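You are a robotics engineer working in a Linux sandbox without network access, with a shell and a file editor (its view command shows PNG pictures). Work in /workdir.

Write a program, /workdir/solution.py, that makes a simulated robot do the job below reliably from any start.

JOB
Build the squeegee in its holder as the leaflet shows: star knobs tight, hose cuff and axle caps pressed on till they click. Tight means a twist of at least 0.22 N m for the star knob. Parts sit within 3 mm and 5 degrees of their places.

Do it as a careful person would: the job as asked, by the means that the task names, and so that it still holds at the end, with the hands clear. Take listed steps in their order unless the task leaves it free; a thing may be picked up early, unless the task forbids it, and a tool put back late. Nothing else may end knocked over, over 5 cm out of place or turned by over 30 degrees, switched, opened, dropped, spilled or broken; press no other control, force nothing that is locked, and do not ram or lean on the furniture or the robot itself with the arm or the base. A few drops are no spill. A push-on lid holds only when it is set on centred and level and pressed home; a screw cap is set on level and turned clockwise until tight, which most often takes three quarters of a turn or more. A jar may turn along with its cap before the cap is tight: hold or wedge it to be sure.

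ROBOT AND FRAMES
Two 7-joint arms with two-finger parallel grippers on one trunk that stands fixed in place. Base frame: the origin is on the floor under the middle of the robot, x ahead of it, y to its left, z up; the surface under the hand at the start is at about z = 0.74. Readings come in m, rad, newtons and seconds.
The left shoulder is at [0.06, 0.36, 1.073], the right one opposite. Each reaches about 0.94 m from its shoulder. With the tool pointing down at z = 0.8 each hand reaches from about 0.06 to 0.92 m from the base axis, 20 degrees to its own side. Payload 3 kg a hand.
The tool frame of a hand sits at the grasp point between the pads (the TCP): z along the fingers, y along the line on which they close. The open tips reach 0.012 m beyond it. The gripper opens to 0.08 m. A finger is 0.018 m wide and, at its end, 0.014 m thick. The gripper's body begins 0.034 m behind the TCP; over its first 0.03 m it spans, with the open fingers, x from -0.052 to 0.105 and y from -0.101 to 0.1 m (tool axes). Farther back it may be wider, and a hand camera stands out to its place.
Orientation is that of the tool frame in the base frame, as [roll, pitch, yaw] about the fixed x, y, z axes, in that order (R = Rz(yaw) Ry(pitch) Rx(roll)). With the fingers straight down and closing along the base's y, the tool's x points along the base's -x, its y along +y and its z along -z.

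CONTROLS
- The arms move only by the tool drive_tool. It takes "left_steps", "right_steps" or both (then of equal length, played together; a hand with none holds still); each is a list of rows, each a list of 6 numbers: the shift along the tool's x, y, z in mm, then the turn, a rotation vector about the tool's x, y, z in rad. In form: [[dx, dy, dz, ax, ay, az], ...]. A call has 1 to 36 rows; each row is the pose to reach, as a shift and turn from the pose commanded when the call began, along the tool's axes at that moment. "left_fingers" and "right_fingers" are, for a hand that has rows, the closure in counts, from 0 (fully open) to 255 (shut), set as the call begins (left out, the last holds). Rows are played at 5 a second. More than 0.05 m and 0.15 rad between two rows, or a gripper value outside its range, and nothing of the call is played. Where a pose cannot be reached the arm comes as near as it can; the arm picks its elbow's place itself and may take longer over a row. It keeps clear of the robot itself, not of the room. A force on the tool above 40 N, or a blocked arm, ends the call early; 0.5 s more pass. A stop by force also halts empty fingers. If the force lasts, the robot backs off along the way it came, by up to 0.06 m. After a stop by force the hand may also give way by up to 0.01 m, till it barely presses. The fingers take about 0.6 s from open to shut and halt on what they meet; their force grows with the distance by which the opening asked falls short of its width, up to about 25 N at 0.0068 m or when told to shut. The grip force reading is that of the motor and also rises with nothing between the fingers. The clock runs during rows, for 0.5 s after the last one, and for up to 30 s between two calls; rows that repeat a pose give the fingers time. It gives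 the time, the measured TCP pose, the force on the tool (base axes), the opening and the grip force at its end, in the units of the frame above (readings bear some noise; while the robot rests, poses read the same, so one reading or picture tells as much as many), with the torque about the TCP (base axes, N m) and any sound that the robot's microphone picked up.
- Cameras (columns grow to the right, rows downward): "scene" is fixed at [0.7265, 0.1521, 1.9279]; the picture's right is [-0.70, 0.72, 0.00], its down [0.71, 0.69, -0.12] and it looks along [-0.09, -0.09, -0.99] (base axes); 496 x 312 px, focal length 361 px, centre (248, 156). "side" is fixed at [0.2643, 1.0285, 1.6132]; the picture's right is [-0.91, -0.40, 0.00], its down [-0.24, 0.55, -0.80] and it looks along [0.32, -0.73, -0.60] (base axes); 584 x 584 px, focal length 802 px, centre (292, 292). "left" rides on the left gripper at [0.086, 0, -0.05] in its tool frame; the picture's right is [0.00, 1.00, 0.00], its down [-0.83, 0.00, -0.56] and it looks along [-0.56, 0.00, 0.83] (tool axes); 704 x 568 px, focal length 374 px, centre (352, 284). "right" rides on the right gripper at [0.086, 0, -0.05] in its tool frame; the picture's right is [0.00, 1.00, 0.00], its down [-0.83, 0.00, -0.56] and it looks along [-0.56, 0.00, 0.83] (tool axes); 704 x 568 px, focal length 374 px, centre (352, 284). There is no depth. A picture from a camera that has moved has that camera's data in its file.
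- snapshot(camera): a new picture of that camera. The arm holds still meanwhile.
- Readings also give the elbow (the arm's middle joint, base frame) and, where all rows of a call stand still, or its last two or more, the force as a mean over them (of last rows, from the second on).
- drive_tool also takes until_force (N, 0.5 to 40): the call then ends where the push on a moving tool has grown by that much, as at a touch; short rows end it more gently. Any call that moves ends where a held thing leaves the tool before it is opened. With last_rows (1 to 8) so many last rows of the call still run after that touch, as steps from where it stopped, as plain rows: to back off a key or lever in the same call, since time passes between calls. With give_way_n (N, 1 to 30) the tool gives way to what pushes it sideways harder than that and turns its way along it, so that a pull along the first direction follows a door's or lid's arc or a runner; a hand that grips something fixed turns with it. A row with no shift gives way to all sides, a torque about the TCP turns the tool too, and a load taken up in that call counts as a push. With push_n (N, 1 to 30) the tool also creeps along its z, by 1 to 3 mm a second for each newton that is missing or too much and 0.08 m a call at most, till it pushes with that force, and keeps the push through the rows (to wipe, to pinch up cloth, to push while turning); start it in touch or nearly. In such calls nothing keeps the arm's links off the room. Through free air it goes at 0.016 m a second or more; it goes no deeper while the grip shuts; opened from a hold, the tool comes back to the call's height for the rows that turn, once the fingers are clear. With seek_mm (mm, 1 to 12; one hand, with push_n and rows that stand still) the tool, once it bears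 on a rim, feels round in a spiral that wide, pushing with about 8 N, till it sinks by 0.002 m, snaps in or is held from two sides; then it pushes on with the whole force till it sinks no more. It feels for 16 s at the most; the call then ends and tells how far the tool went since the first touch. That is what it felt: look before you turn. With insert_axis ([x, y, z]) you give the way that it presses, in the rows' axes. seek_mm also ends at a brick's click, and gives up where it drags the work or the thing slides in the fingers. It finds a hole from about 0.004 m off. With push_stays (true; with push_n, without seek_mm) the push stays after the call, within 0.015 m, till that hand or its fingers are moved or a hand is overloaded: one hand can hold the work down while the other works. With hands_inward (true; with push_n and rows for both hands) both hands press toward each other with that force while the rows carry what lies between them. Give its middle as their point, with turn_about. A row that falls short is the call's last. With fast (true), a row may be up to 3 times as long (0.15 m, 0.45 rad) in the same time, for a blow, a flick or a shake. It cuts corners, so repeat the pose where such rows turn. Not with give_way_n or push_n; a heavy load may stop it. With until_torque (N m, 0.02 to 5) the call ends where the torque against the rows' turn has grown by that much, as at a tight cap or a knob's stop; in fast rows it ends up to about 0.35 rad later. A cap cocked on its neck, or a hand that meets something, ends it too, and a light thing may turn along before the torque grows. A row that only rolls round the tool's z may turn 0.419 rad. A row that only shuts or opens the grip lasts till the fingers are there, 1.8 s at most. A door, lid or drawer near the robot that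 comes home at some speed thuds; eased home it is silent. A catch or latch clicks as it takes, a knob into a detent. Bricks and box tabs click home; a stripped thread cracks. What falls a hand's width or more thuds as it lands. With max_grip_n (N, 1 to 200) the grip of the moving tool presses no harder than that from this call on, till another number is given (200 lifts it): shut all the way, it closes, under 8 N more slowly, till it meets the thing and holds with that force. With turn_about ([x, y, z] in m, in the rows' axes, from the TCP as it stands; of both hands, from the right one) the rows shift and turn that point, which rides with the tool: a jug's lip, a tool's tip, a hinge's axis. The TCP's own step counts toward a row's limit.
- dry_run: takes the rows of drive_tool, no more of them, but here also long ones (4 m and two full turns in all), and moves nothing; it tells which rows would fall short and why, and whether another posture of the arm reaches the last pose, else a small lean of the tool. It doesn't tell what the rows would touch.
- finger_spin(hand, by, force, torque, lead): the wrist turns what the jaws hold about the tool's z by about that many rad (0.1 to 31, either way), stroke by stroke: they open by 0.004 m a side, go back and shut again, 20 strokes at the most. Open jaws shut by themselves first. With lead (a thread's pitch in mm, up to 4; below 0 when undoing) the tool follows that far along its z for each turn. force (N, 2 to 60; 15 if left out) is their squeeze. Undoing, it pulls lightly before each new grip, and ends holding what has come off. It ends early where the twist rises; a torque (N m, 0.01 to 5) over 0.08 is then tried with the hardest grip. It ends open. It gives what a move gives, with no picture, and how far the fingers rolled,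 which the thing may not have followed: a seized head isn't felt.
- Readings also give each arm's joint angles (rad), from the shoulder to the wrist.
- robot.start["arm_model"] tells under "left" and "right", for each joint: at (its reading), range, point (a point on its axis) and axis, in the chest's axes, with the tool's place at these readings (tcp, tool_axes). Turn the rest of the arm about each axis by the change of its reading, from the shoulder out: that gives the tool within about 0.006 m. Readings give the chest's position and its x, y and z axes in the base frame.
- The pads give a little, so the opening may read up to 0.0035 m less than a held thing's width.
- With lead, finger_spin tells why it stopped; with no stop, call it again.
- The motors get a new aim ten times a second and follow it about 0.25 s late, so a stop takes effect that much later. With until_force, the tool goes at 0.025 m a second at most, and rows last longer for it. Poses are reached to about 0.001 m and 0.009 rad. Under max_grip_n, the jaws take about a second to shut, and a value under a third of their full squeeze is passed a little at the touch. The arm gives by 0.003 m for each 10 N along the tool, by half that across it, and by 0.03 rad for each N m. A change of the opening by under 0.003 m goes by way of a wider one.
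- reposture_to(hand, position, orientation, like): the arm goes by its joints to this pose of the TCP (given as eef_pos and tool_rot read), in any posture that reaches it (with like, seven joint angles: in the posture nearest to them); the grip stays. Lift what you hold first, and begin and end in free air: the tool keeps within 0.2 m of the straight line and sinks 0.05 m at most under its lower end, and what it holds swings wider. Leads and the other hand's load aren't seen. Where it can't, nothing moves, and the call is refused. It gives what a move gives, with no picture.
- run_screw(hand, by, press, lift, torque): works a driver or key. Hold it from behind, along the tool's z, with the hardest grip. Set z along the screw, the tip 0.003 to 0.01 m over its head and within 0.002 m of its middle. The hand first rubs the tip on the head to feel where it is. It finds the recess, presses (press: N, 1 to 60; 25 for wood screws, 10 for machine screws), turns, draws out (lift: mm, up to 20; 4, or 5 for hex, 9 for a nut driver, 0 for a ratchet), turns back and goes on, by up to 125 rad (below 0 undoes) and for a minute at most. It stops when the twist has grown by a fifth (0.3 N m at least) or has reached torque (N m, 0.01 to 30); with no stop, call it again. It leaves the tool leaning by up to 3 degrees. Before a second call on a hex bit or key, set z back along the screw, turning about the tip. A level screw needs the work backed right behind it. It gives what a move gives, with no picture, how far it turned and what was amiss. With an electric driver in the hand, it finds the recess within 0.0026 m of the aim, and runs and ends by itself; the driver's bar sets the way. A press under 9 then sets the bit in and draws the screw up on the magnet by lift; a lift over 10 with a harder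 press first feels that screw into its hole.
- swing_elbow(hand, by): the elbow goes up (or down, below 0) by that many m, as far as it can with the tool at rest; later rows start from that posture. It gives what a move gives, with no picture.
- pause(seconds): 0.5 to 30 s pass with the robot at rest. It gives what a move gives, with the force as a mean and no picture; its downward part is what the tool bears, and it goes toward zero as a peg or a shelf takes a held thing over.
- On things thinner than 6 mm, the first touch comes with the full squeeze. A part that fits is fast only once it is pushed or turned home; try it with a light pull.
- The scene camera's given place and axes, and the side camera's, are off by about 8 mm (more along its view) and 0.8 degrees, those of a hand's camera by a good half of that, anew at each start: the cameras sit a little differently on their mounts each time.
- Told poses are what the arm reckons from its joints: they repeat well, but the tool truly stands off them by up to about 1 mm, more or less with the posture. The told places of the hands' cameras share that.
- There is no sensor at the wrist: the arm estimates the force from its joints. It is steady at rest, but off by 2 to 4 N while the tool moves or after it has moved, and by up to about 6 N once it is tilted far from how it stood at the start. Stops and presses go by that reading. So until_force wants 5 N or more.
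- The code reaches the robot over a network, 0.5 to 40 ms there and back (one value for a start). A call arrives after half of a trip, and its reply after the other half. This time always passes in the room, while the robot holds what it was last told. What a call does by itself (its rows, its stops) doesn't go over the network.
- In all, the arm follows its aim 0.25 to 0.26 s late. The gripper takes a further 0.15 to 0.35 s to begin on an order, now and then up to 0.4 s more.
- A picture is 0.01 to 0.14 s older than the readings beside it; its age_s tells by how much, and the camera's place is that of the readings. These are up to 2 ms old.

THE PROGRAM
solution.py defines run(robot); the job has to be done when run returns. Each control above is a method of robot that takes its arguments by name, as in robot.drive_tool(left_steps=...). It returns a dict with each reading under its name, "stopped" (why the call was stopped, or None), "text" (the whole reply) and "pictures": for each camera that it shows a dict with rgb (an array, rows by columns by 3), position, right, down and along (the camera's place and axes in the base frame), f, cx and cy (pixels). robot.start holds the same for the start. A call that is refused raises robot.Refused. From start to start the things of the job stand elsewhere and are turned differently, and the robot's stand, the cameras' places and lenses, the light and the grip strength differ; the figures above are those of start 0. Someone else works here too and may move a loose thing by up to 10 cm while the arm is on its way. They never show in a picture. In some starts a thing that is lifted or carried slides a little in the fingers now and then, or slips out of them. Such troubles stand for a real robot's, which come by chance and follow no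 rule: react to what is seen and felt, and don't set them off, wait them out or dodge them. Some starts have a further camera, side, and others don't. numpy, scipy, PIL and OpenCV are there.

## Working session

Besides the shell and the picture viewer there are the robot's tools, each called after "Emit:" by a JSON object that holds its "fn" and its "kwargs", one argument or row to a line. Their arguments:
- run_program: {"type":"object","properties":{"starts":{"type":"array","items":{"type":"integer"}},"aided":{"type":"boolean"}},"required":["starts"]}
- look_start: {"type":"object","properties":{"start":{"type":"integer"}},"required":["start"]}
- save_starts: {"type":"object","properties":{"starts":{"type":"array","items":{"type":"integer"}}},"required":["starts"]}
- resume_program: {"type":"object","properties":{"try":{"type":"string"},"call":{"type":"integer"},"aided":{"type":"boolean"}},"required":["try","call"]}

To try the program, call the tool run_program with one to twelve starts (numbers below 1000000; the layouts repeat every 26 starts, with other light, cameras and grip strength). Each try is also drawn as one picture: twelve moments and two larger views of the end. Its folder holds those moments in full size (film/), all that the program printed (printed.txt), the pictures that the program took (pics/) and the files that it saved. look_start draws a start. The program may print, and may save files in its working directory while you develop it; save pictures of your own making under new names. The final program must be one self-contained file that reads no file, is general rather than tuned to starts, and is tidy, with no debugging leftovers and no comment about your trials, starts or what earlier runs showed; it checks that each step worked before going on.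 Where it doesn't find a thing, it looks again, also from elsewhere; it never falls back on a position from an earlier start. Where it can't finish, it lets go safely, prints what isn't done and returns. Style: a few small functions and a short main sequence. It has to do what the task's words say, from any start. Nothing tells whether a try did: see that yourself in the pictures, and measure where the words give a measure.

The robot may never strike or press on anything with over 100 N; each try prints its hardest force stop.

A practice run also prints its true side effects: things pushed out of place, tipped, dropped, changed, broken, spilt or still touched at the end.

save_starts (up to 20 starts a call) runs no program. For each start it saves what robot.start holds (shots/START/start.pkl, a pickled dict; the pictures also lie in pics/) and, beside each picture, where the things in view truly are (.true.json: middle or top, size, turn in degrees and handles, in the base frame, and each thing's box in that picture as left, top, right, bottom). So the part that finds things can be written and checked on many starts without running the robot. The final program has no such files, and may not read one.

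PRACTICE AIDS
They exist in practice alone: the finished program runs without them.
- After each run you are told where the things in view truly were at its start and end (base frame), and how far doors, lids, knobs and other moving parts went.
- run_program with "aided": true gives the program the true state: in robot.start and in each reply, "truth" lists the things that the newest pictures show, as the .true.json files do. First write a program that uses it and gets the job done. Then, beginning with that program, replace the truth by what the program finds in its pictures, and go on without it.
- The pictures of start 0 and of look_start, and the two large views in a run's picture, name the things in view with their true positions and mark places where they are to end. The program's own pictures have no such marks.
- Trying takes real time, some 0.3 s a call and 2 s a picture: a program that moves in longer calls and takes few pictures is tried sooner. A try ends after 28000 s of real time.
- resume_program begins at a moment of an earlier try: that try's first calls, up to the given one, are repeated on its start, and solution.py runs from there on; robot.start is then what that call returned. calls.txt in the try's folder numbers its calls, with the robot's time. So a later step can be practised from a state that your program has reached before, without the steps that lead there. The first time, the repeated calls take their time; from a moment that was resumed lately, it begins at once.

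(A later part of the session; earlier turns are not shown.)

```bash
cd /workdir && ls && ls src dev tools && wc -l src/*.py
```

```text
__pycache__
build.sh
dev
pics
res.sh
runs
shots
solution.py
src
start0
tools
dev:
debug.py
e1.py
e2.py
e3.py
e4.py
lib0.py
t1.py
t2.py
t3.py

src:
10_geometry.py
20_hand.py
30_vision.py
40_survey.py
45_plan.py
48_check.py
50_arcs.py
60_round.py
80_run.py

tools:
ba.py
edge.py
geo.py
m.py
meas.py
off.py
sheet.py
tr.sh
  184 src/10_geometry.py
  145 src/20_hand.py
  326 src/30_vision.py
  108 src/40_survey.py
  109 src/45_plan.py
   39 src/48_check.py
   79 src/50_arcs.py
  124 src/60_round.py
   69 src/80_run.py
 1183 total
[15:25] shuffle drive (pads rubbing) rocks the body, slow. Roll-only strokes with lean: tilt torque .6-1 Nm, 3.9 s/stroke, no real-time gain. Sim is ~3-5x slower than sim time once a knob is on. Keep cone strokes. Knob can slide 3 mm/tilt 5deg in fingers (still went on).
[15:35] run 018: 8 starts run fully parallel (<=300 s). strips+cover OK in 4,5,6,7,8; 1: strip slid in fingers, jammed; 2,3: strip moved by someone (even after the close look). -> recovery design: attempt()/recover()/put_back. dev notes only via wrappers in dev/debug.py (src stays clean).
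```

```bash
cd /workdir && cat src/00* src/10_geometry.py src/20_hand.py 2>/dev/null
```

```text
"""Builds the squeegee in its holder, step by step as the leaflet shows.

Each hand first calibrates its camera on the slots of the squeegee body. Each part is then
found by its colour, measured by fitting its outline, measured again in the fingers, set on
with a guarded move and checked. The tool leans away from the shoulder to gain reach.
Lengths are in metres and angles in radians; a pose is a 4 x 4 matrix in the base frame.
"""
from contextlib import suppress
from dataclasses import dataclass, field, replace

import cv2
import numpy as np
from scipy.optimize import least_squares
from scipy.spatial.transform import Rotation

TABLE = 0.74
PLATE = 0.052               # top of the body over the bench
ARC = 0.6                   # radius of the body, the strips and the cover
SLOT_OFFSET, SLOT_HALF_WIDTH, SLOT_END = 0.022, 0.0032, 0.1727
STUDS, AXLES = (0.135, 0.06, -0.06, -0.135), (0.205, -0.205)
STUD_TOP, AXLE_TOP, NECK_TOP = 0.0345, 0.0315, 0.047     # over the top of the body
STROKE = 2 * np.pi / 5      # from one lobe of a knob to the next
LEAD = 0.00125 / 2 / np.pi  # how far a knob sinks for each radian
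TIGHT = 0.4                 # N m: the 0.22 asked for, and the error of the reading
WRIST_REACH = 0.713
TRAVEL = 0.93               # height of the TCP between places


class Setback(Exception):
    """A step did not go as planned."""


# ---------------------------------------------------------------- poses

def shift(x=0.0, y=0.0, z=0.0):
    pose = np.eye(4)
    pose[:3, 3] = x, y, z
    return pose


def turn(x=0.0, y=0.0, z=0.0):
    pose = np.eye(4)
    pose[:3, :3] = Rotation.from_rotvec([x, y, z]).as_matrix()
    return pose


def twist(step):
    return shift(*step[:3]) @ turn(*step[3:])


def untwist(pose):
    return np.r_[pose[:3, 3], Rotation.from_matrix(pose[:3, :3]).as_rotvec()]


def apply(pose, points):
    return np.asarray(points) @ pose[:3, :3].T + pose[:3, 3]


inv = np.linalg.inv
DOWN = np.diag([-1.0, 1.0, -1.0, 1.0])


def tool(position, yaw, lean=0.0, roll=0.0):
    """A tool pose. At yaw 0 the camera is on the robot's side; a lean lifts the camera."""
    return shift(*position) @ turn(z=yaw) @ turn(y=lean) @ turn(x=roll) @ DOWN


def raised(pose, by):
    return shift(z=by) @ pose


def at_height(pose, z):
    return raised(pose, z - pose[2, 3])


def heading(pose):
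    return np.arctan2(pose[1, 0], pose[0, 0])


def distance(a, b):
    return np.linalg.norm(a[:3, 3] - b[:3, 3])


def sag(y):
    """How far the arc runs ahead of its middle at y."""
    return ARC - np.sqrt(ARC ** 2 - np.square(y))


def on_arc(y, z=0.0, x=0.0):
    return shift(sag(y) + x, y, z)


def slid(pose, by):
    """The pose of an arc that has slid along itself."""
    return pose @ shift(ARC) @ turn(z=by / ARC) @ shift(-ARC)


# ---------------------------------------------------------------- parts

def ring(radius, z, count=32, lobes=0.0):
    angle = np.linspace(0, 2 * np.pi, count, endpoint=False)
    radius = radius + lobes * np.cos(5 * angle)
    return np.c_[radius * np.cos(angle), radius * np.sin(angle), np.full(count, z)]


def turned(*profile):
    """A convex turned piece, from (radius, height) pairs in millimetres."""
    return [np.vstack([ring(r / 1000, z / 1000) for r, z in profile])]


def swept(half_length, *sections):
    """Convex pieces of an arc, from cross-sections of (half width, height) in millimetres."""
    pieces, stations = [], np.linspace(-half_length, half_length, 19)
    for section in sections:
        cuts = [[(sag(y) + side * w / 1000, y, z / 1000) for w, z in section for side in (-1, 1)]
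                for y in stations]
        pieces += [np.array(a + b) for a, b in zip(cuts, cuts[1:])]
    return pieces


def star():
    """Convex pieces of the star knob: its hub and the wedges of its five-lobed head."""
    rings = [ring(r / 1000, z / 1000, 40, 0.00175) for r, z in ((14.9, 13.8), (15.7, 14.7), (15.7, 24), (13.7, 26))]
    wedges = [np.array([r[j] for r in rings for j in (i - 1, i)] + [(0, 0, 0.0138), (0, 0, 0.026)])
              for i in range(40)]
    return wedges + turned((8.2, 0), (9.2, 1), (9.2, 14))


@dataclass(eq=False)
class Kind:
    name: str
    pieces: list
    contrast: tuple         # weights of R, G and B in which the part outshines its background
    hue: tuple              # log(R/G) and log(B/G) under the bench's white balance
    grip_width: float
    grip_height: float = 0.0005                 # of the fingertips over the part's foot
    brightness: tuple = (25, 400)
    hue_spread: float = 0.3
    fill: float = 0.6                           # least share of its outline that has this colour
    rims: list = field(default_factory=list)    # dark holes in the top, as (x, y, z, radius)
    squeeze: float = 200

    def __post_init__(self):
        corners = np.vstack(self.pieces)
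        self.height = corners[:, 2].max()
        self.radius = np.linalg.norm(corners[:, :2], axis=1).max()


@dataclass(eq=False)
class Part:
    kind: Kind
    pose: np.ndarray
    score: float = 0.0


WARM, WHITE = (1, 0, -1), (1, 0, 0)
STRIP = swept(0.17, [(1.4, 0), (2.2, 1), (2.2, 40)], [(4.8, 40), (4.8, 48.2), (4, 49)])
PLAIN = Kind("plain rubber strip", STRIP, (1, -1, 0), (0.85, -0.05), 0.0096)
NOTCHED = Kind("notched rubber strip", STRIP, (0, 1, -1), (0.41, -0.87), 0.0096)
COVER = Kind("clamp cover", swept(0.168, [(27.5, 0), (27.5, 9)]), (0, 0, -1), (-0.04, 0.09), 0.055,
             brightness=(40, 125), hue_spread=0.12)
WASHER = Kind("thick washer", turned((11.4, 0), (12, 0.6), (12, 7.4), (11.4, 8)), WHITE, (-0.02, 0.03), 0.024,
              brightness=(175, 400), hue_spread=0.11)
KNOB = Kind("star knob", star(), WARM, (0.08, -1.0), 0.034, 0.0085, brightness=(70, 400))
GRID = Kind("debris grid", turned((11, 0), (11, 18)), WARM, (0.8, -0.75), 0.022, 0.008, fill=0.45)
SEAL = Kind("neck seal", turned((22, 0), (22.6, 0.7), (22.6, 7.3), (22, 8)), (-1, 2, -1), (-0.72, -0.32), 0.045,
            hue_spread=0.45, fill=0.45, squeeze=5)
CUFF = Kind("hose cuff", turned((18.6, 0), (19.6, 1), (19.6, 49.6), (18.6, 50.6)), (-1.4, 0, 1), (-0.7, 0.55),
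            0.039, 0.028)
BUSH = Kind("flanged bush", turned((11.4, 0), (11.9, 0.5), (11.9, 2.5)) + turned((8, 2.5), (8, 19.6), (6.5, 21)),
            WARM, (0.21, -0.85), 0.016, 0.005, hue_spread=0.4)
WHEEL = Kind("bumper wheel", turned((25.5, 0), (27, 1.5), (27, 15.5), (25.5, 17)), WHITE, (-0.03, 0.04), 0.054,
             0.006, brightness=(150, 400), hue_spread=0.12, fill=0.45, rims=[(0, 0, 0.017, 0.0168)])
CAP = Kind("axle cap", turned((10.3, 0), (11, 0.7), (11, 12.4), (7, 14.5), (1, 15.2)), (1, -1, 0), (1.2, -0.03),
           0.022, 0.002)
ROUND = (WASHER, KNOB, GRID, SEAL, CUFF, BUSH, WHEEL, CAP)
# What still shows of a part that is sunk into the body, and the part that marks another's post.
SHOWING = {PLAIN: STRIP[18:], NOTCHED: STRIP[18:], GRID: turned((11, 10), (11, 18))}
GUIDES = {KNOB: WASHER, CUFF: SEAL, WHEEL: BUSH, CAP: WHEEL}

PINS, PIN_RADIUS = (0.1, -0.1), 0.0035
POSTS = [(0, 0.015, NECK_TOP), *((y, 0.004, STUD_TOP) for y in STUDS), *((y, 0.004, AXLE_TOP) for y in AXLES)]
POST_PIECES = [apply(on_arc(y), np.vstack([ring(radius, 0), ring(radius, top)])) for y, radius, top in POSTS]
BODY_PIECES = swept(0.224, [(31, -12), (31, 0)]) + swept(0.18, [(31, -52), (31, 0)]) + POST_PIECES


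# ---------------------------------------------------------------- moving

class Hand:
    """One arm with its gripper and camera. Both hands share one dict of readings."""

    def __init__(self, robot, name, readings):
        self.robot, self.name, self.readings = robot, name, readings
        self.side = 1 if name == "left" else -1
        model = robot.start["arm_model"][name]
        self.shoulder = np.add(readings["chest position"], model["point"][0])
        self.aim = self.pose
        self.mount = np.zeros(6)        # true place of the camera, from its told place
        self.body = None                # the squeegee body as this hand sees it
        self.gain = bench_gain(robot.start["pictures"][name])
        self.source = None              # the pose in which it took what it holds
        self.clicked = False

    def read(self, what):
        return np.array(self.readings[f"{self.name}_{what}"])

    @property
    def pose(self):
        pose = shift(*self.read("eef_pos"))
        pose[:3, :3] = Rotation.from_euler("xyz", self.read("tool_rot")).as_matrix()
        return pose

    @property
    def width(self):
        return float(self.read("gripper_width"))

    def bearing(self, position):
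        return np.arctan2(position[1] - self.shoulder[1], position[0] - self.shoulder[0])

    def facing(self, position):
        """The yaw that puts the camera on the far side of the hand."""
        return self.bearing(position) - self.side * np.pi

    def angles(self, pose):
        """Position, tilt vector and yaw of a tool pose, the yaw within the wrist's travel."""
        axis = np.cross([0, 0, -1], pose[:3, 2])
        sine = np.linalg.norm(axis)
        tilt = axis * np.arctan2(sine, -pose[2, 2]) / max(sine, 1e-12)
        middle = self.bearing(pose[:3, 3]) - self.side * 0.8
        yaw = heading(turn(*-tilt) @ pose @ DOWN)
        return np.r_[pose[:3, 3], tilt, middle + (yaw - middle + np.pi) % (2 * np.pi) - np.pi]

    def reaches(self, *poses):
        for pose in poses:
            span = self.shoulder - apply(pose, [0, 0, -0.207])
            along = span @ pose[:3, 2]
            across = np.linalg.norm(span - along * pose[:3, 2]) - 0.088
            wrist = self.side * (self.angles(pose)[6] - self.bearing(pose[:3, 3]))
            if np.hypot(along, across) > WRIST_REACH or not -3.52 < wrist < 1.9:
                return False
        return True

    def play(self, poses, width=None, **options):
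        """Plays one row for each pose. Returns why the call ended early, or None."""
        rows = [untwist(inv(self.aim) @ pose) * [1000, 1000, 1000, 1, 1, 1] for pose in poses]
        options[self.name + "_steps"] = np.round(rows, 5).tolist()
        if width is not None:
            options[self.name + "_fingers"] = int(np.clip(round(255 * (1 - width / 0.08)), 0, 255))
        try:
            reply = self.robot.drive_tool(**options)
        except self.robot.Refused as refusal:
            raise Setback(f"a move was refused: {refusal}") from refusal
        self.readings.update(reply)
        self.clicked |= "click" in reply["text"]
        short = "out of reach" if "out of reach" in reply["text"] else None
        ended = reply["stopped"] or short
        self.aim = self.pose if ended else poses[-1]
        return ended

    def path(self, goals, pace):
        poses, start = [], self.angles(self.aim)
        for goal in map(self.angles, goals):
            step = goal - start
            swing = np.linalg.norm(step[3:6]) + abs(step[6])
            count = int(max(np.linalg.norm(step[:3]) / pace, swing / 0.14)) + 1
            for q in np.linspace(start, goal, count + 1)[1:]:
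                poses.append(shift(*q[:3]) @ turn(*q[3:6]) @ turn(z=q[6]) @ DOWN)
            start = goal
        return poses

    def go(self, *goals, width=None, pace=0.045, settle=2):
        """Moves through free air by way of the goals."""
        poses = self.path(goals, pace)
        poses += poses[-1:] * settle
        while poses:
            swings = [np.linalg.norm(untwist(inv(self.aim) @ pose)[3:]) for pose in poses[:36]]
            count = next((i for i, swing in enumerate(swings) if swing > 2.8), len(swings))
            ended = self.play(poses[:count], width)
            if ended:
                raise Setback(f"the {self.name} hand was stopped: {ended}")
            poses, width = poses[count:], None
        if settle and distance(self.pose, self.aim) > 0.001:
            self.aim = self.pose

    def trim(self, goal, width=None):
        """Moves to the goal and takes up what the arm leaves of the way."""
        self.go(goal, width=width)
        miss = untwist(inv(self.pose) @ goal)
        if np.linalg.norm(miss[:3]) > 0.0004 or np.linalg.norm(miss[3:]) > 0.004:
            self.play([self.aim @ twist(miss)] * 2)

    def travel(self, goal, width=None, height=TRAVEL, pace=0.045):
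        """Goes up, across and down to the goal."""
        up = at_height(self.aim, max(height, self.aim[2, 3]))
        self.go(up, at_height(goal, max(height, goal[2, 3])), goal, width=width, pace=pace)

    def feel(self, *goals, force=6, pace=0.004):
        """Moves gently by way of the goals. Returns whether it met something."""
        poses = self.path(goals, pace)
        return bool(self.play(poses[:35] + poses[-1:], until_force=force))

    def seek(self, force=10):
        """Presses down and feels round for the way in. Returns whether it found one."""
        ended = self.play([self.aim] * 2, push_n=force, seek_mm=4, insert_axis=(-self.aim[2, :3]).tolist())
        self.aim = self.pose
        return bool(ended)

    def grip(self, width, squeeze=200):
        self.play([self.aim], width, max_grip_n=squeeze)

    def take(self, kind, squeeze):
        """Shuts the fingers on a part and checks that they hold it."""
        self.grip(0, squeeze)
        if not -0.005 < self.width - kind.grip_width < 0.006:
            raise Setback(f"the fingers missed the {kind.name}")
        self.source, self.clicked = self.aim, False

    def let_go(self, play=0.008):
        self.grip(self.width + play)
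        self.source = None
        self.go(raised(self.aim, 0.05))

    def look(self):
        return View(self.robot.snapshot(camera=self.name)["pictures"][self.name], self)

    def park(self):
        rest = np.r_[self.shoulder[:2] + [0.45, self.side * 0.1], 1.02]
        if distance(self.aim, shift(*rest)) > 0.01:
            self.travel(tool(rest, -self.side * 2.6, 0.2))
```

```bash
cd /workdir && cat src/30_vision.py src/40_survey.py
```

```text
# ---------------------------------------------------------------- seeing

BENCH = np.array([135.0, 163.0, 188.0], np.float32)
# Edges of a finger pad's outline: both ends (mm from the pad's face) and the normal in the picture.
PAD_EDGES = [((7.3, 1, 9.8), (7.3, 7, 9.8), (0, -1)),
             ((-8.75, 1, -6.3), (-8.75, 7, -6.3), (0, 1)),
             ((-8.75, 0, -5.5), (-8.75, 0, 0), (-0.94, 0.33)),
             ((-8.6, 0, 8.2), (-6, 0, 11.2), (-1, 0))]


def sample(image, pixels):
    pixels = pixels.astype(np.float32)
    return cv2.remap(image, pixels[..., 0], pixels[..., 1], cv2.INTER_LINEAR,
                     borderMode=cv2.BORDER_REPLICATE)


def hues(rgb):
    light = np.log(rgb + 4)
    return light[..., [0, 2]] - light[..., 1:2]


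def bench_gain(picture):
    """Gains of R, G and B that give the bench its usual colour in this camera."""
    view = View(picture)
    patch, seen = view.from_above(view.rgb, TABLE, (0.78, picture["position"][1]), (0.17, 0.2), 0.004)
    return BENCH / np.median(patch[seen], axis=0)


def finger_pieces(width):
    """Convex pieces of both fingers in the tool frame."""
    tip = [(x, y, z) for x in (-0.0095, 0.0095) for y in (0, 0.0135) for z in (-0.006, 0.012)]
    shank = [(x, y, z) for x in (-0.0105, 0.0105)
             for y, z in ((0.008, -0.006), (0.0135, -0.006), (0.027, -0.022), (0.01, -0.036), (0.027, -0.036))]
    return [(np.array(piece) + [0, width / 2, 0]) * [1, side, 1] for piece in (tip, shank) for side in (-1, 1)]


class View:
    """A picture with its camera; that of a hand is white balanced and knows what is hidden."""

    def __init__(self, picture, hand=None):
        self.rgb = picture["rgb"].astype(np.float32)
        self.told = shift(*picture["position"])
        axes = np.array([picture["right"], picture["down"], picture["along"]]).T
        self.told[:3, :3] = Rotation.from_matrix(axes).as_matrix()
        self.focal, self.centre = picture["f"], np.array([picture["cx"], picture["cy"]]) - 0.5
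        self.mount = hand.mount if hand else np.zeros(6)
        self.open = np.pad(np.ones(np.subtract(self.rgb.shape[:2], 6), np.uint8), 3)
        if hand:
            self.tcp = hand.pose
            self.rgb *= hand.gain
            self.expose()
            self.hide(finger_pieces(hand.width), self.tcp, 3 if hand.mount.any() else 25)

    def expose(self):
        coarse = cv2.blur(self.rgb, (5, 5))[::5, ::5]
        bench = coarse[np.linalg.norm(hues(coarse) - hues(BENCH), axis=-1) < 0.05]
        if len(bench) > 300:
            self.rgb *= BENCH[1] / np.percentile(bench[:, 1], 65)

    @property
    def camera(self):
        return self.told @ twist(self.mount)

    def project(self, points, camera=None):
        local = apply(inv(self.camera if camera is None else camera), points)
        return local[..., :2] / np.maximum(local[..., 2:], 0.01) * self.focal + self.centre

    def ground(self, pixel, z):
        """The point at height z that is seen at this pixel."""
        camera = self.camera
        ray = camera[:3, :3] @ np.r_[(np.asarray(pixel) - self.centre) / self.focal, 1]
        return camera[:3, 3] + ray * (z - camera[2, 3]) / min(ray[2], -1e-6)

    def shows(self, pixels):
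        return sample(self.open, pixels[None])[0] > 0

    def hulls(self, pieces, pose):
        """The outline in the picture of each piece, as its corners and their pixels."""
        pixels = np.split(self.project(apply(pose, np.vstack(pieces))), np.cumsum([len(p) for p in pieces]))
        for corners, spots in zip(pieces, pixels):
            order = cv2.convexHull(spots.astype(np.float32), returnPoints=False)[:, 0]
            yield corners[order], spots[order]

    def paint(self, pieces, pose):
        mask = np.zeros_like(self.open)
        for _, spots in self.hulls(pieces, pose):
            cv2.fillConvexPoly(mask, np.round(spots * 16).astype(np.int32), 1, shift=4)
        return mask

    def hide(self, pieces, pose, margin=4):
        self.open[cv2.dilate(self.paint(pieces, pose), np.ones((2 * margin + 1,) * 2)) > 0] = 0

    def channel(self, weights):
        return cv2.GaussianBlur(self.rgb @ np.float32(weights), (0, 0), 0.8)

    def coloured(self, kind):
        """Mask of the pixels that have the colour of this kind of part."""
        rgb = cv2.GaussianBlur(self.rgb, (0, 0), 0.8)
        light, hue, wanted = rgb.mean(axis=-1), hues(rgb) @ [1, 1j], complex(*kind.hue)
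        if abs(wanted) < 0.2:
            near = abs(hue - wanted) < kind.hue_spread
        else:
            near = (abs(hue) > 0.55 * abs(wanted)) & (abs(np.angle(hue / wanted)) < kind.hue_spread)
        return (near & (light > kind.brightness[0]) & (light < kind.brightness[1])).astype(np.uint8) & self.open

    def from_above(self, image, z, middle, half, step):
        """The image laid on the plane at height z (rows along x), and where it is seen."""
        x, y = (m + np.arange(-round(h / step), round(h / step) + 1) * step for m, h in zip(middle, half))
        pixels = self.project(np.stack(np.broadcast_arrays(x[:, None], y[None], z), axis=-1))
        return sample(image, pixels), sample(self.open, pixels) > 0


def find_edges(image, pixels, normals, reach):
    """The steepest fall of the image along each normal: its offset in pixels and its steepness."""
    offsets = np.arange(-reach - 1, reach + 1.1, 0.5)
    lines = pixels[:, None] + offsets[:, None] * normals[:, None]
    along = (normals[:, ::-1] * [1, -1])[:, None]
    profile = sum(sample(image, lines + k * along) for k in (-1, 0, 1)) / 3
    fall, offsets = profile[:, :-2] - profile[:, 2:], offsets[1:-1]
    best = np.argmax((fall * np.exp(-0.5 * (offsets / reach) ** 2))[:, 1:-1], axis=1) + 1
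    before, peak, after = (fall[np.arange(len(best)), best + k] for k in (-1, 0, 1))
    nudge = (before - after) / np.minimum(before - 2 * peak + after, -1e-6) / 4
    return offsets[best] + np.clip(nudge, -0.5, 0.5), np.where(peak >= np.maximum(before, after), peak, 0)


def image_normals(view, pose, points, outward):
    """Normals in the picture of level edges with these outward directions."""
    pixels = view.project(apply(pose, points))
    along = view.project(apply(pose, points + 1e-4 * np.cross(outward, [0, 0, 1]))) - pixels
    out = view.project(apply(pose, points + 1e-4 * outward)) - pixels
    normals = along[:, ::-1] * [1, -1] / np.linalg.norm(along, axis=1, keepdims=True)
    return normals * np.sign(np.sum(normals * out, axis=1, keepdims=True))


def outline(view, kind, pose):
    """Points on the visible outline of a part, with their outward normals in the picture."""
    corners, spots = zip(*view.hulls(kind.pieces, pose))
    start, end = np.vstack(corners), np.vstack([np.roll(c, -1, axis=0) for c in corners])
    sides = np.vstack([np.roll(s, -1, axis=0) - s for s in spots])
    lengths = np.linalg.norm(sides, axis=1) + 1e-9
    counts = np.clip(np.ceil(lengths / 5), 1, 12).astype(int)
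    index = np.repeat(np.arange(len(counts)), counts)
    share = (np.arange(len(index)) - (np.cumsum(counts) - counts)[index] + 0.5) / counts[index]
    points = start[index] + share[:, None] * (end - start)[index]
    normals = (sides[:, ::-1] * [1, -1] / lengths[:, None])[index]
    pixels = view.project(apply(pose, points))
    outer = sample(view.paint(kind.pieces, pose) * 255, (pixels + 1.6 * normals)[None])[0] < 100
    points, normals = points[outer], normals[outer]
    for x, y, z, radius in kind.rims:
        rim = ring(radius, z) + [x, y, 0]
        points = np.vstack([points, rim])
        normals = np.vstack([normals, image_normals(view, pose, rim, -ring(1, 0))])
    return points, normals


def slot_edges(view, _, pose):
    """Points on the edges of the body's slots and pin holes, with normals toward the dark side."""
    points, outward = [], []
    y, across = np.linspace(-0.168, 0.168, 70), np.linspace(-0.0018, 0.0018, 6)
    for slot in (-SLOT_OFFSET, SLOT_OFFSET):
        for side in (-1, 1):
            points += [np.c_[sag(y) + slot + side * SLOT_HALF_WIDTH, y, 0 * y],
                       np.c_[sag(SLOT_END) + slot + across, side * SLOT_END + 0 * across, 0 * across]]
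            outward += [-side * np.c_[1 + 0 * y, -y / ARC, 0 * y], np.tile([0, -side, 0], (len(across), 1))]
    points = np.vstack(points + [apply(on_arc(y), ring(PIN_RADIUS, 0, 20)) for y in PINS])
    outward = np.vstack(outward + [-ring(1, 0, 20) for _ in PINS])
    behind = sample(view.paint(POST_PIECES, pose) * 255, view.project(apply(pose, points))[None])[0] > 0
    return points[~behind], image_normals(view, pose, points[~behind], outward[~behind])


def match_edges(view, image, kind, pose, reach, edges):
    """Model points, their normals, the pixels where edges were found, and which count."""
    points, normals = edges(view, kind, pose)
    pixels = view.project(apply(pose, points))
    shown = view.shows(pixels)
    if shown.sum() < 12:
        raise Setback("a part is out of sight")
    points, normals, pixels = points[shown], normals[shown], pixels[shown]
    offsets, steepness = find_edges(image, pixels, normals, reach)
    return points, normals, pixels + offsets[:, None] * normals, steepness > max(4, 0.15 * np.percentile(steepness, 80))


def fit(view, kind, pose, spread, frame=None, reaches=(8, 4, 2), edges=outline):
    """Fits a pose to the edges in a view; spread says how free it is along the frame's axes.

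    Returns the pose and the share of the outline that lies on an edge of the picture.
    """
    image = view.channel(kind.contrast if kind else (1 / 3, 1 / 3, 1 / 3))
    frame = pose if frame is None else frame
    spread, local, step = np.array(spread), inv(frame) @ pose, np.zeros(6)
    for reach in reaches:
        points, normals, found, clear = match_edges(view, image, kind, pose, reach, edges)

        def misses(trial):
            spots = view.project(apply(frame @ twist(trial * spread) @ local, points))
            return np.sum((spots - found) * normals, axis=1)

        slopes = np.array([misses(step + d) - misses(step - d) for d in 1e-3 * np.eye(6)]).T / 2e-3
        for _ in range(4):
            miss = misses(step)
            weighted = slopes.T * clear / (1 + (miss / (0.25 * reach + 0.2)) ** 2)
            step = step - np.linalg.solve(weighted @ slopes + np.eye(6), weighted @ miss + step)
        pose = frame @ twist(step * spread) @ local
    return pose, np.mean(clear & (abs(misses(step)) < 1.3))


def match_arc(view, image, z, bands):
    """The pose on the plane at z where the image is high along bands of (x, half width, half length, value)."""
    step, middle, half = 0.002, np.array([0.74, 0.0]), np.array([0.34, 0.65])
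    plan, seen = view.from_above(image, z, middle, half, step)
    plan[~seen] = np.median(plan[seen])
    grid = np.stack(np.meshgrid(np.arange(-70, 71), np.arange(-125, 126), [0], indexing="ij"), axis=-1)[:, :, 0] * step
    best = (-np.inf, None)
    for yaw in np.arange(-0.4, 0.41, 0.02):
        x, y, _ = apply(turn(z=-yaw), grid).transpose(2, 0, 1)
        pattern = np.zeros(x.shape, np.float32)
        for offset, half_width, half_length, value in bands:
            pattern[(abs(x - sag(y) - offset) < half_width) & (abs(y) < half_length)] = value
        pattern[pattern < 0] *= pattern[pattern > 0].sum() / -pattern[pattern < 0].sum()
        scores = cv2.filter2D(plan, -1, pattern / pattern[pattern > 0].sum(), borderType=cv2.BORDER_REPLICATE)
        cell = np.unravel_index(np.argmax(scores), scores.shape)
        if scores[cell] > best[0]:
            best = (scores[cell], shift(*(middle - half + np.array(cell) * step), z) @ turn(z=yaw))
    return best[1]


LEVEL = (0.02, 0.02, 0.0003, 0, 0, 0.2)     # spread of a part that stands on the bench


def find_body(view):
    bands = [(0, 0.042, 0.24, -1), (0, 0.03, 0.222, 1),
             (-SLOT_OFFSET, 0.003, SLOT_END, -4), (SLOT_OFFSET, 0.003, SLOT_END, -4)]
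    guess = match_arc(view, view.channel(WHITE), TABLE + PLATE, bands)
    guesses = [slid(guess, by) for by in np.arange(-0.03, 0.031, 0.005)]
    fits = [fit(view, None, pose, (0.02, 0.02, 0.01, 0.01, 0.01, 0.1), reaches=(6, 4, 3, 2), edges=slot_edges)
            for pose in guesses]
    return max(fits, key=lambda result: result[1])


def pad_edges(views, width):
    """Points on the outline of both finger pads (tool frame), their normals, and where they are seen."""
    image = -np.mean([view.channel((1 / 3,) * 3) for view in views], axis=0)
    shifts = np.stack(np.meshgrid(np.arange(-45, 46), np.arange(-45, 46)), axis=-1).reshape(-1, 1, 2)
    results = []
    for side in (-1, 1):
        points = np.vstack([np.linspace(a, b, 8) for a, b, _ in PAD_EDGES]) / 1000
        points = (points + [0, width / 2, 0]) * [1, side, 1]
        normals = np.repeat([normal for _, _, normal in PAD_EDGES], 8, axis=0) * [side, 1]
        trials = views[0].project(apply(views[0].tcp, points)) + shifts
        falls = sample(image, trials - 1.5 * normals) - sample(image, trials + 1.5 * normals)
        pixels = trials[np.argmax(np.minimum(falls, 30).sum(axis=1))]
        offsets, steepness = find_edges(image, pixels, normals, 2)
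        results.append((points, normals, pixels + offsets[:, None] * normals, steepness > 4))
    return [np.concatenate(pair) for pair in zip(*results)]


def calibrate(hand, views):
    """Finds the camera's true mount and the body's pose from the slots and the finger pads."""
    fits = [find_body(view) for view in views]
    sightings = [(view, match_edges(view, view.channel((1 / 3,) * 3), None, pose, 2, slot_edges))
                 for view, (pose, support) in zip(views, fits) if support > 0.4]
    if len(sightings) < 3:
        raise Setback("the body was not seen clearly")
    pads = pad_edges(views, hand.width)
    rough = max(fits, key=lambda result: result[1])[0]
    rough = shift(*rough[:2, 3], TABLE + PLATE) @ turn(z=heading(rough))
    spread = np.r_[[0.005] * 3, [0.008] * 3, 0.02, 0.02, 0.001, 1e-5, 1e-5, 0.05,
                   ([0.0004] * 3 + [0.001] * 3) * len(sightings)]

    def gaps(view, mount, pose, edges):
        points, normals, found, clear = edges
        spots = view.project(apply(pose, points), view.told @ twist(mount))
        return np.sum((spots - found) * normals, axis=1)[clear]

    def misses(trial):
        mount, offset, *errors = (trial * spread).reshape(-1, 6)
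        slots = [0.4 * gaps(view, mount, rough @ twist(offset) @ twist(error), edges)
                 for (view, edges), error in zip(sightings, errors)]
        return np.concatenate([trial, gaps(views[0], mount, views[0].tcp, pads), *slots])

    solution = least_squares(misses, np.zeros(len(spread)), loss="soft_l1").x * spread
    hand.mount, hand.body = solution[:6], rough @ twist(solution[6:12])


def match_ends(view, kind, pose):
    """Slides a long part along its arc to where it best covers its colour."""
    votes = 2.0 * view.coloured(kind) - view.open
    return max((slid(pose, by) for by in sorted(np.arange(-0.04, 0.041, 0.002), key=abs)),
               key=lambda trial: np.sum(votes * view.paint(kind.pieces, trial)))


def measure(view, kind, guess, spread=LEVEL, frame=None):
    """Fits a part near the guess, and scores it from 0 to 1 by its edges and its colour."""
    colour, best = view.coloured(kind), Part(kind, guess)
    for angle in (0, 0.42, -0.42) if kind is KNOB else (0,):
        try:
            pose, support = fit(view, kind, guess @ turn(z=angle), spread, frame)
        except Setback:
            continue
        shape = view.paint(kind.pieces, pose)
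        near, far = (cv2.dilate(shape, np.ones((size, size))) for size in (7, 17))
        fill, spill = (np.sum(colour & area) / max(np.sum(view.open & area), 30) for area in (shape, far - near))
        score = support * min(fill / kind.fill, 1) * max(1 - 2 * spill, 0)
        if score > best.score:
            best = Part(kind, pose, score)
    return best


def spot(view, kind):
    """The parts of this kind that stand on the bench in this view."""
    colour = view.coloured(kind).astype(np.float32)
    if kind not in ROUND:
        width = kind.grip_width / 2
        guess = match_arc(view, colour, TABLE + 0.9 * kind.height, [(0, width + 0.01, 0.19, -1), (0, width, 0.17, 1)])
        guesses = [match_ends(view, kind, measure(view, kind, at_height(guess, TABLE)).pose)]
    else:
        step, middle, half = 0.002, np.array([0.77, 0.0]), np.array([0.26, 0.76])
        plan, _ = view.from_above(colour, TABLE + 0.7 * kind.height, middle, half, step)
        size = round(kind.radius / step / 0.9) | 1
        scores = cv2.GaussianBlur(plan, (0, 0), 0.7 * size) - cv2.GaussianBlur(plan, (0, 0), 1.6 * size)
        peaks = np.argwhere((scores > 0.07) & (scores == cv2.dilate(scores, np.ones((2 * size + 1,) * 2))))
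        guesses = [shift(*(middle - half + peak * step), TABLE) for peak in peaks]
    parts = [measure(view, kind, guess) for guess in guesses]
    return [part for part in parts if part.score > 0.45]


# ---------------------------------------------------------------- finding things

class Job:
    """The two hands, the parts that lie loose on the bench and those that are built in."""

    def __init__(self, robot):
        readings = dict(robot.start)
        self.hands = [Hand(robot, name, readings) for name in ("left", "right")]
        self.loose = []
        self.built = []         # poses in the body's frame
        self.missed = None      # where the part now in work was last seen

    def use(self, hand):
        """Takes the other hand out of the way."""
        for other in self.hands:
            if other is not hand:
                other.park()
        return hand

    def beside_body(self):
        """The hand on whose side the body stands."""
        return self.use(self.hands[0 if self.hands[0].body[1, 3] > -0.02 else 1])

    def look_at_bench(self, hand):
        view = hand.look()
        view.hide(BODY_PIECES, hand.body)
        for part in self.built:
            view.hide(part.kind.pieces, hand.body @ part.pose)
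        return view

    def notice(self, view, kinds):
        """Brings the list of loose parts up to date with a view."""
        seen = []
        for part in sorted((part for kind in kinds for part in spot(view, kind)), key=lambda part: -part.score):
            if not any(same(part, other) for other in seen):
                seen.append(part)
        for part in seen:
            rivals = [other for other in self.loose if same(part, other)]
            if all(other.kind is part.kind or other.score < part.score for other in rivals):
                self.loose = [other for other in self.loose if other not in rivals] + [part]


def same(part, other):
    if part.kind in ROUND and other.kind in ROUND:
        return distance(part.pose, other.pose) < 0.7 * (part.kind.radius + other.kind.radius)
    return part.kind is other.kind


def overlook(hand, spot, yaw, pitch, span):
    """The tool pose from which the camera looks at a spot from this far away."""
    pose = tool((0, 0, 0), yaw, pitch)
    sight = apply(pose, [0.086, 0, -0.05]) + span * apply(pose, [-0.38, 0, 0.925])
    return within_reach(hand, shift(*(np.asarray(spot) - sight)) @ pose)


def within_reach(hand, pose):
    for _ in range(60):
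        if not hand.reaches(pose):
            pose = shift(*0.01 * (hand.shoulder - pose[:3, 3]) * [1, 1, 0]) @ pose
    return pose


def learn_body(hand):
    """Looks at the body from several sides to calibrate the hand's camera."""
    side = hand.side
    hand.travel(overlook(hand, (0.8, side * 0.08, TABLE + PLATE), -side * np.pi, 0.4, 0.3), width=0.08)
    views = [hand.look()]
    body, _ = find_body(views[0])
    for y, yaw, lean, height in ((0.05, 0, -0.3, 0.12), (0.12, np.pi / 2, 0, 0.1), (0.12, np.pi, 0.45, 0.085)):
        hand.go(within_reach(hand, tool(apply(body, [-0.02, side * y, height]), -side * yaw, lean)), settle=3)
        views.append(hand.look())
    calibrate(hand, views)


def scan(job, hand, x, y, span=0.36):
    """Looks down at a place on the bench and notes the small parts there."""
    job.use(hand).travel(overlook(hand, (x, y, TABLE), -hand.side * np.pi, 0.4, span), width=0.08)
    job.notice(job.look_at_bench(hand), ROUND)


def survey(job):
    for hand in job.hands[::-1]:
        learn_body(job.use(hand))
        for y in (0.13, 0.45):
            scan(job, hand, 0.79, hand.side * y + 0.7 * hand.body[1, 3])


def find_round(job, kind):
    """The leftmost loose part of a kind; looks all over the bench while none is known."""
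    places = [(x, side * y) for x in (0.72, 0.9) for y in (0.3, 0.05, 0.52) for side in (1, -1)]
    while not (parts := [part for part in job.loose if part.kind is kind]):
        if not places:
            raise Setback(f"no {kind.name} was found")
        x, y = places.pop(0)
        scan(job, job.hands[int(y < 0)], x, y, 0.28)
    return max(parts, key=lambda part: part.pose[1, 3])


def find_arc(job, hand, kind):
    """Looks for a strip or the cover, from more than one place if need be."""
    for x, y, span in ((0.69, 0.0, 0.34), (0.74, 0.12, 0.4), (0.66, -0.1, 0.4)):
        place = (x, hand.body[1, 3] + hand.side * y, TABLE)
        hand.travel(overlook(hand, place, -hand.side * np.pi, 0.4, span), width=0.08)
        for part in spot(job.look_at_bench(hand), kind):
            return part
    raise Setback(f"the {kind.name} was not found")
```

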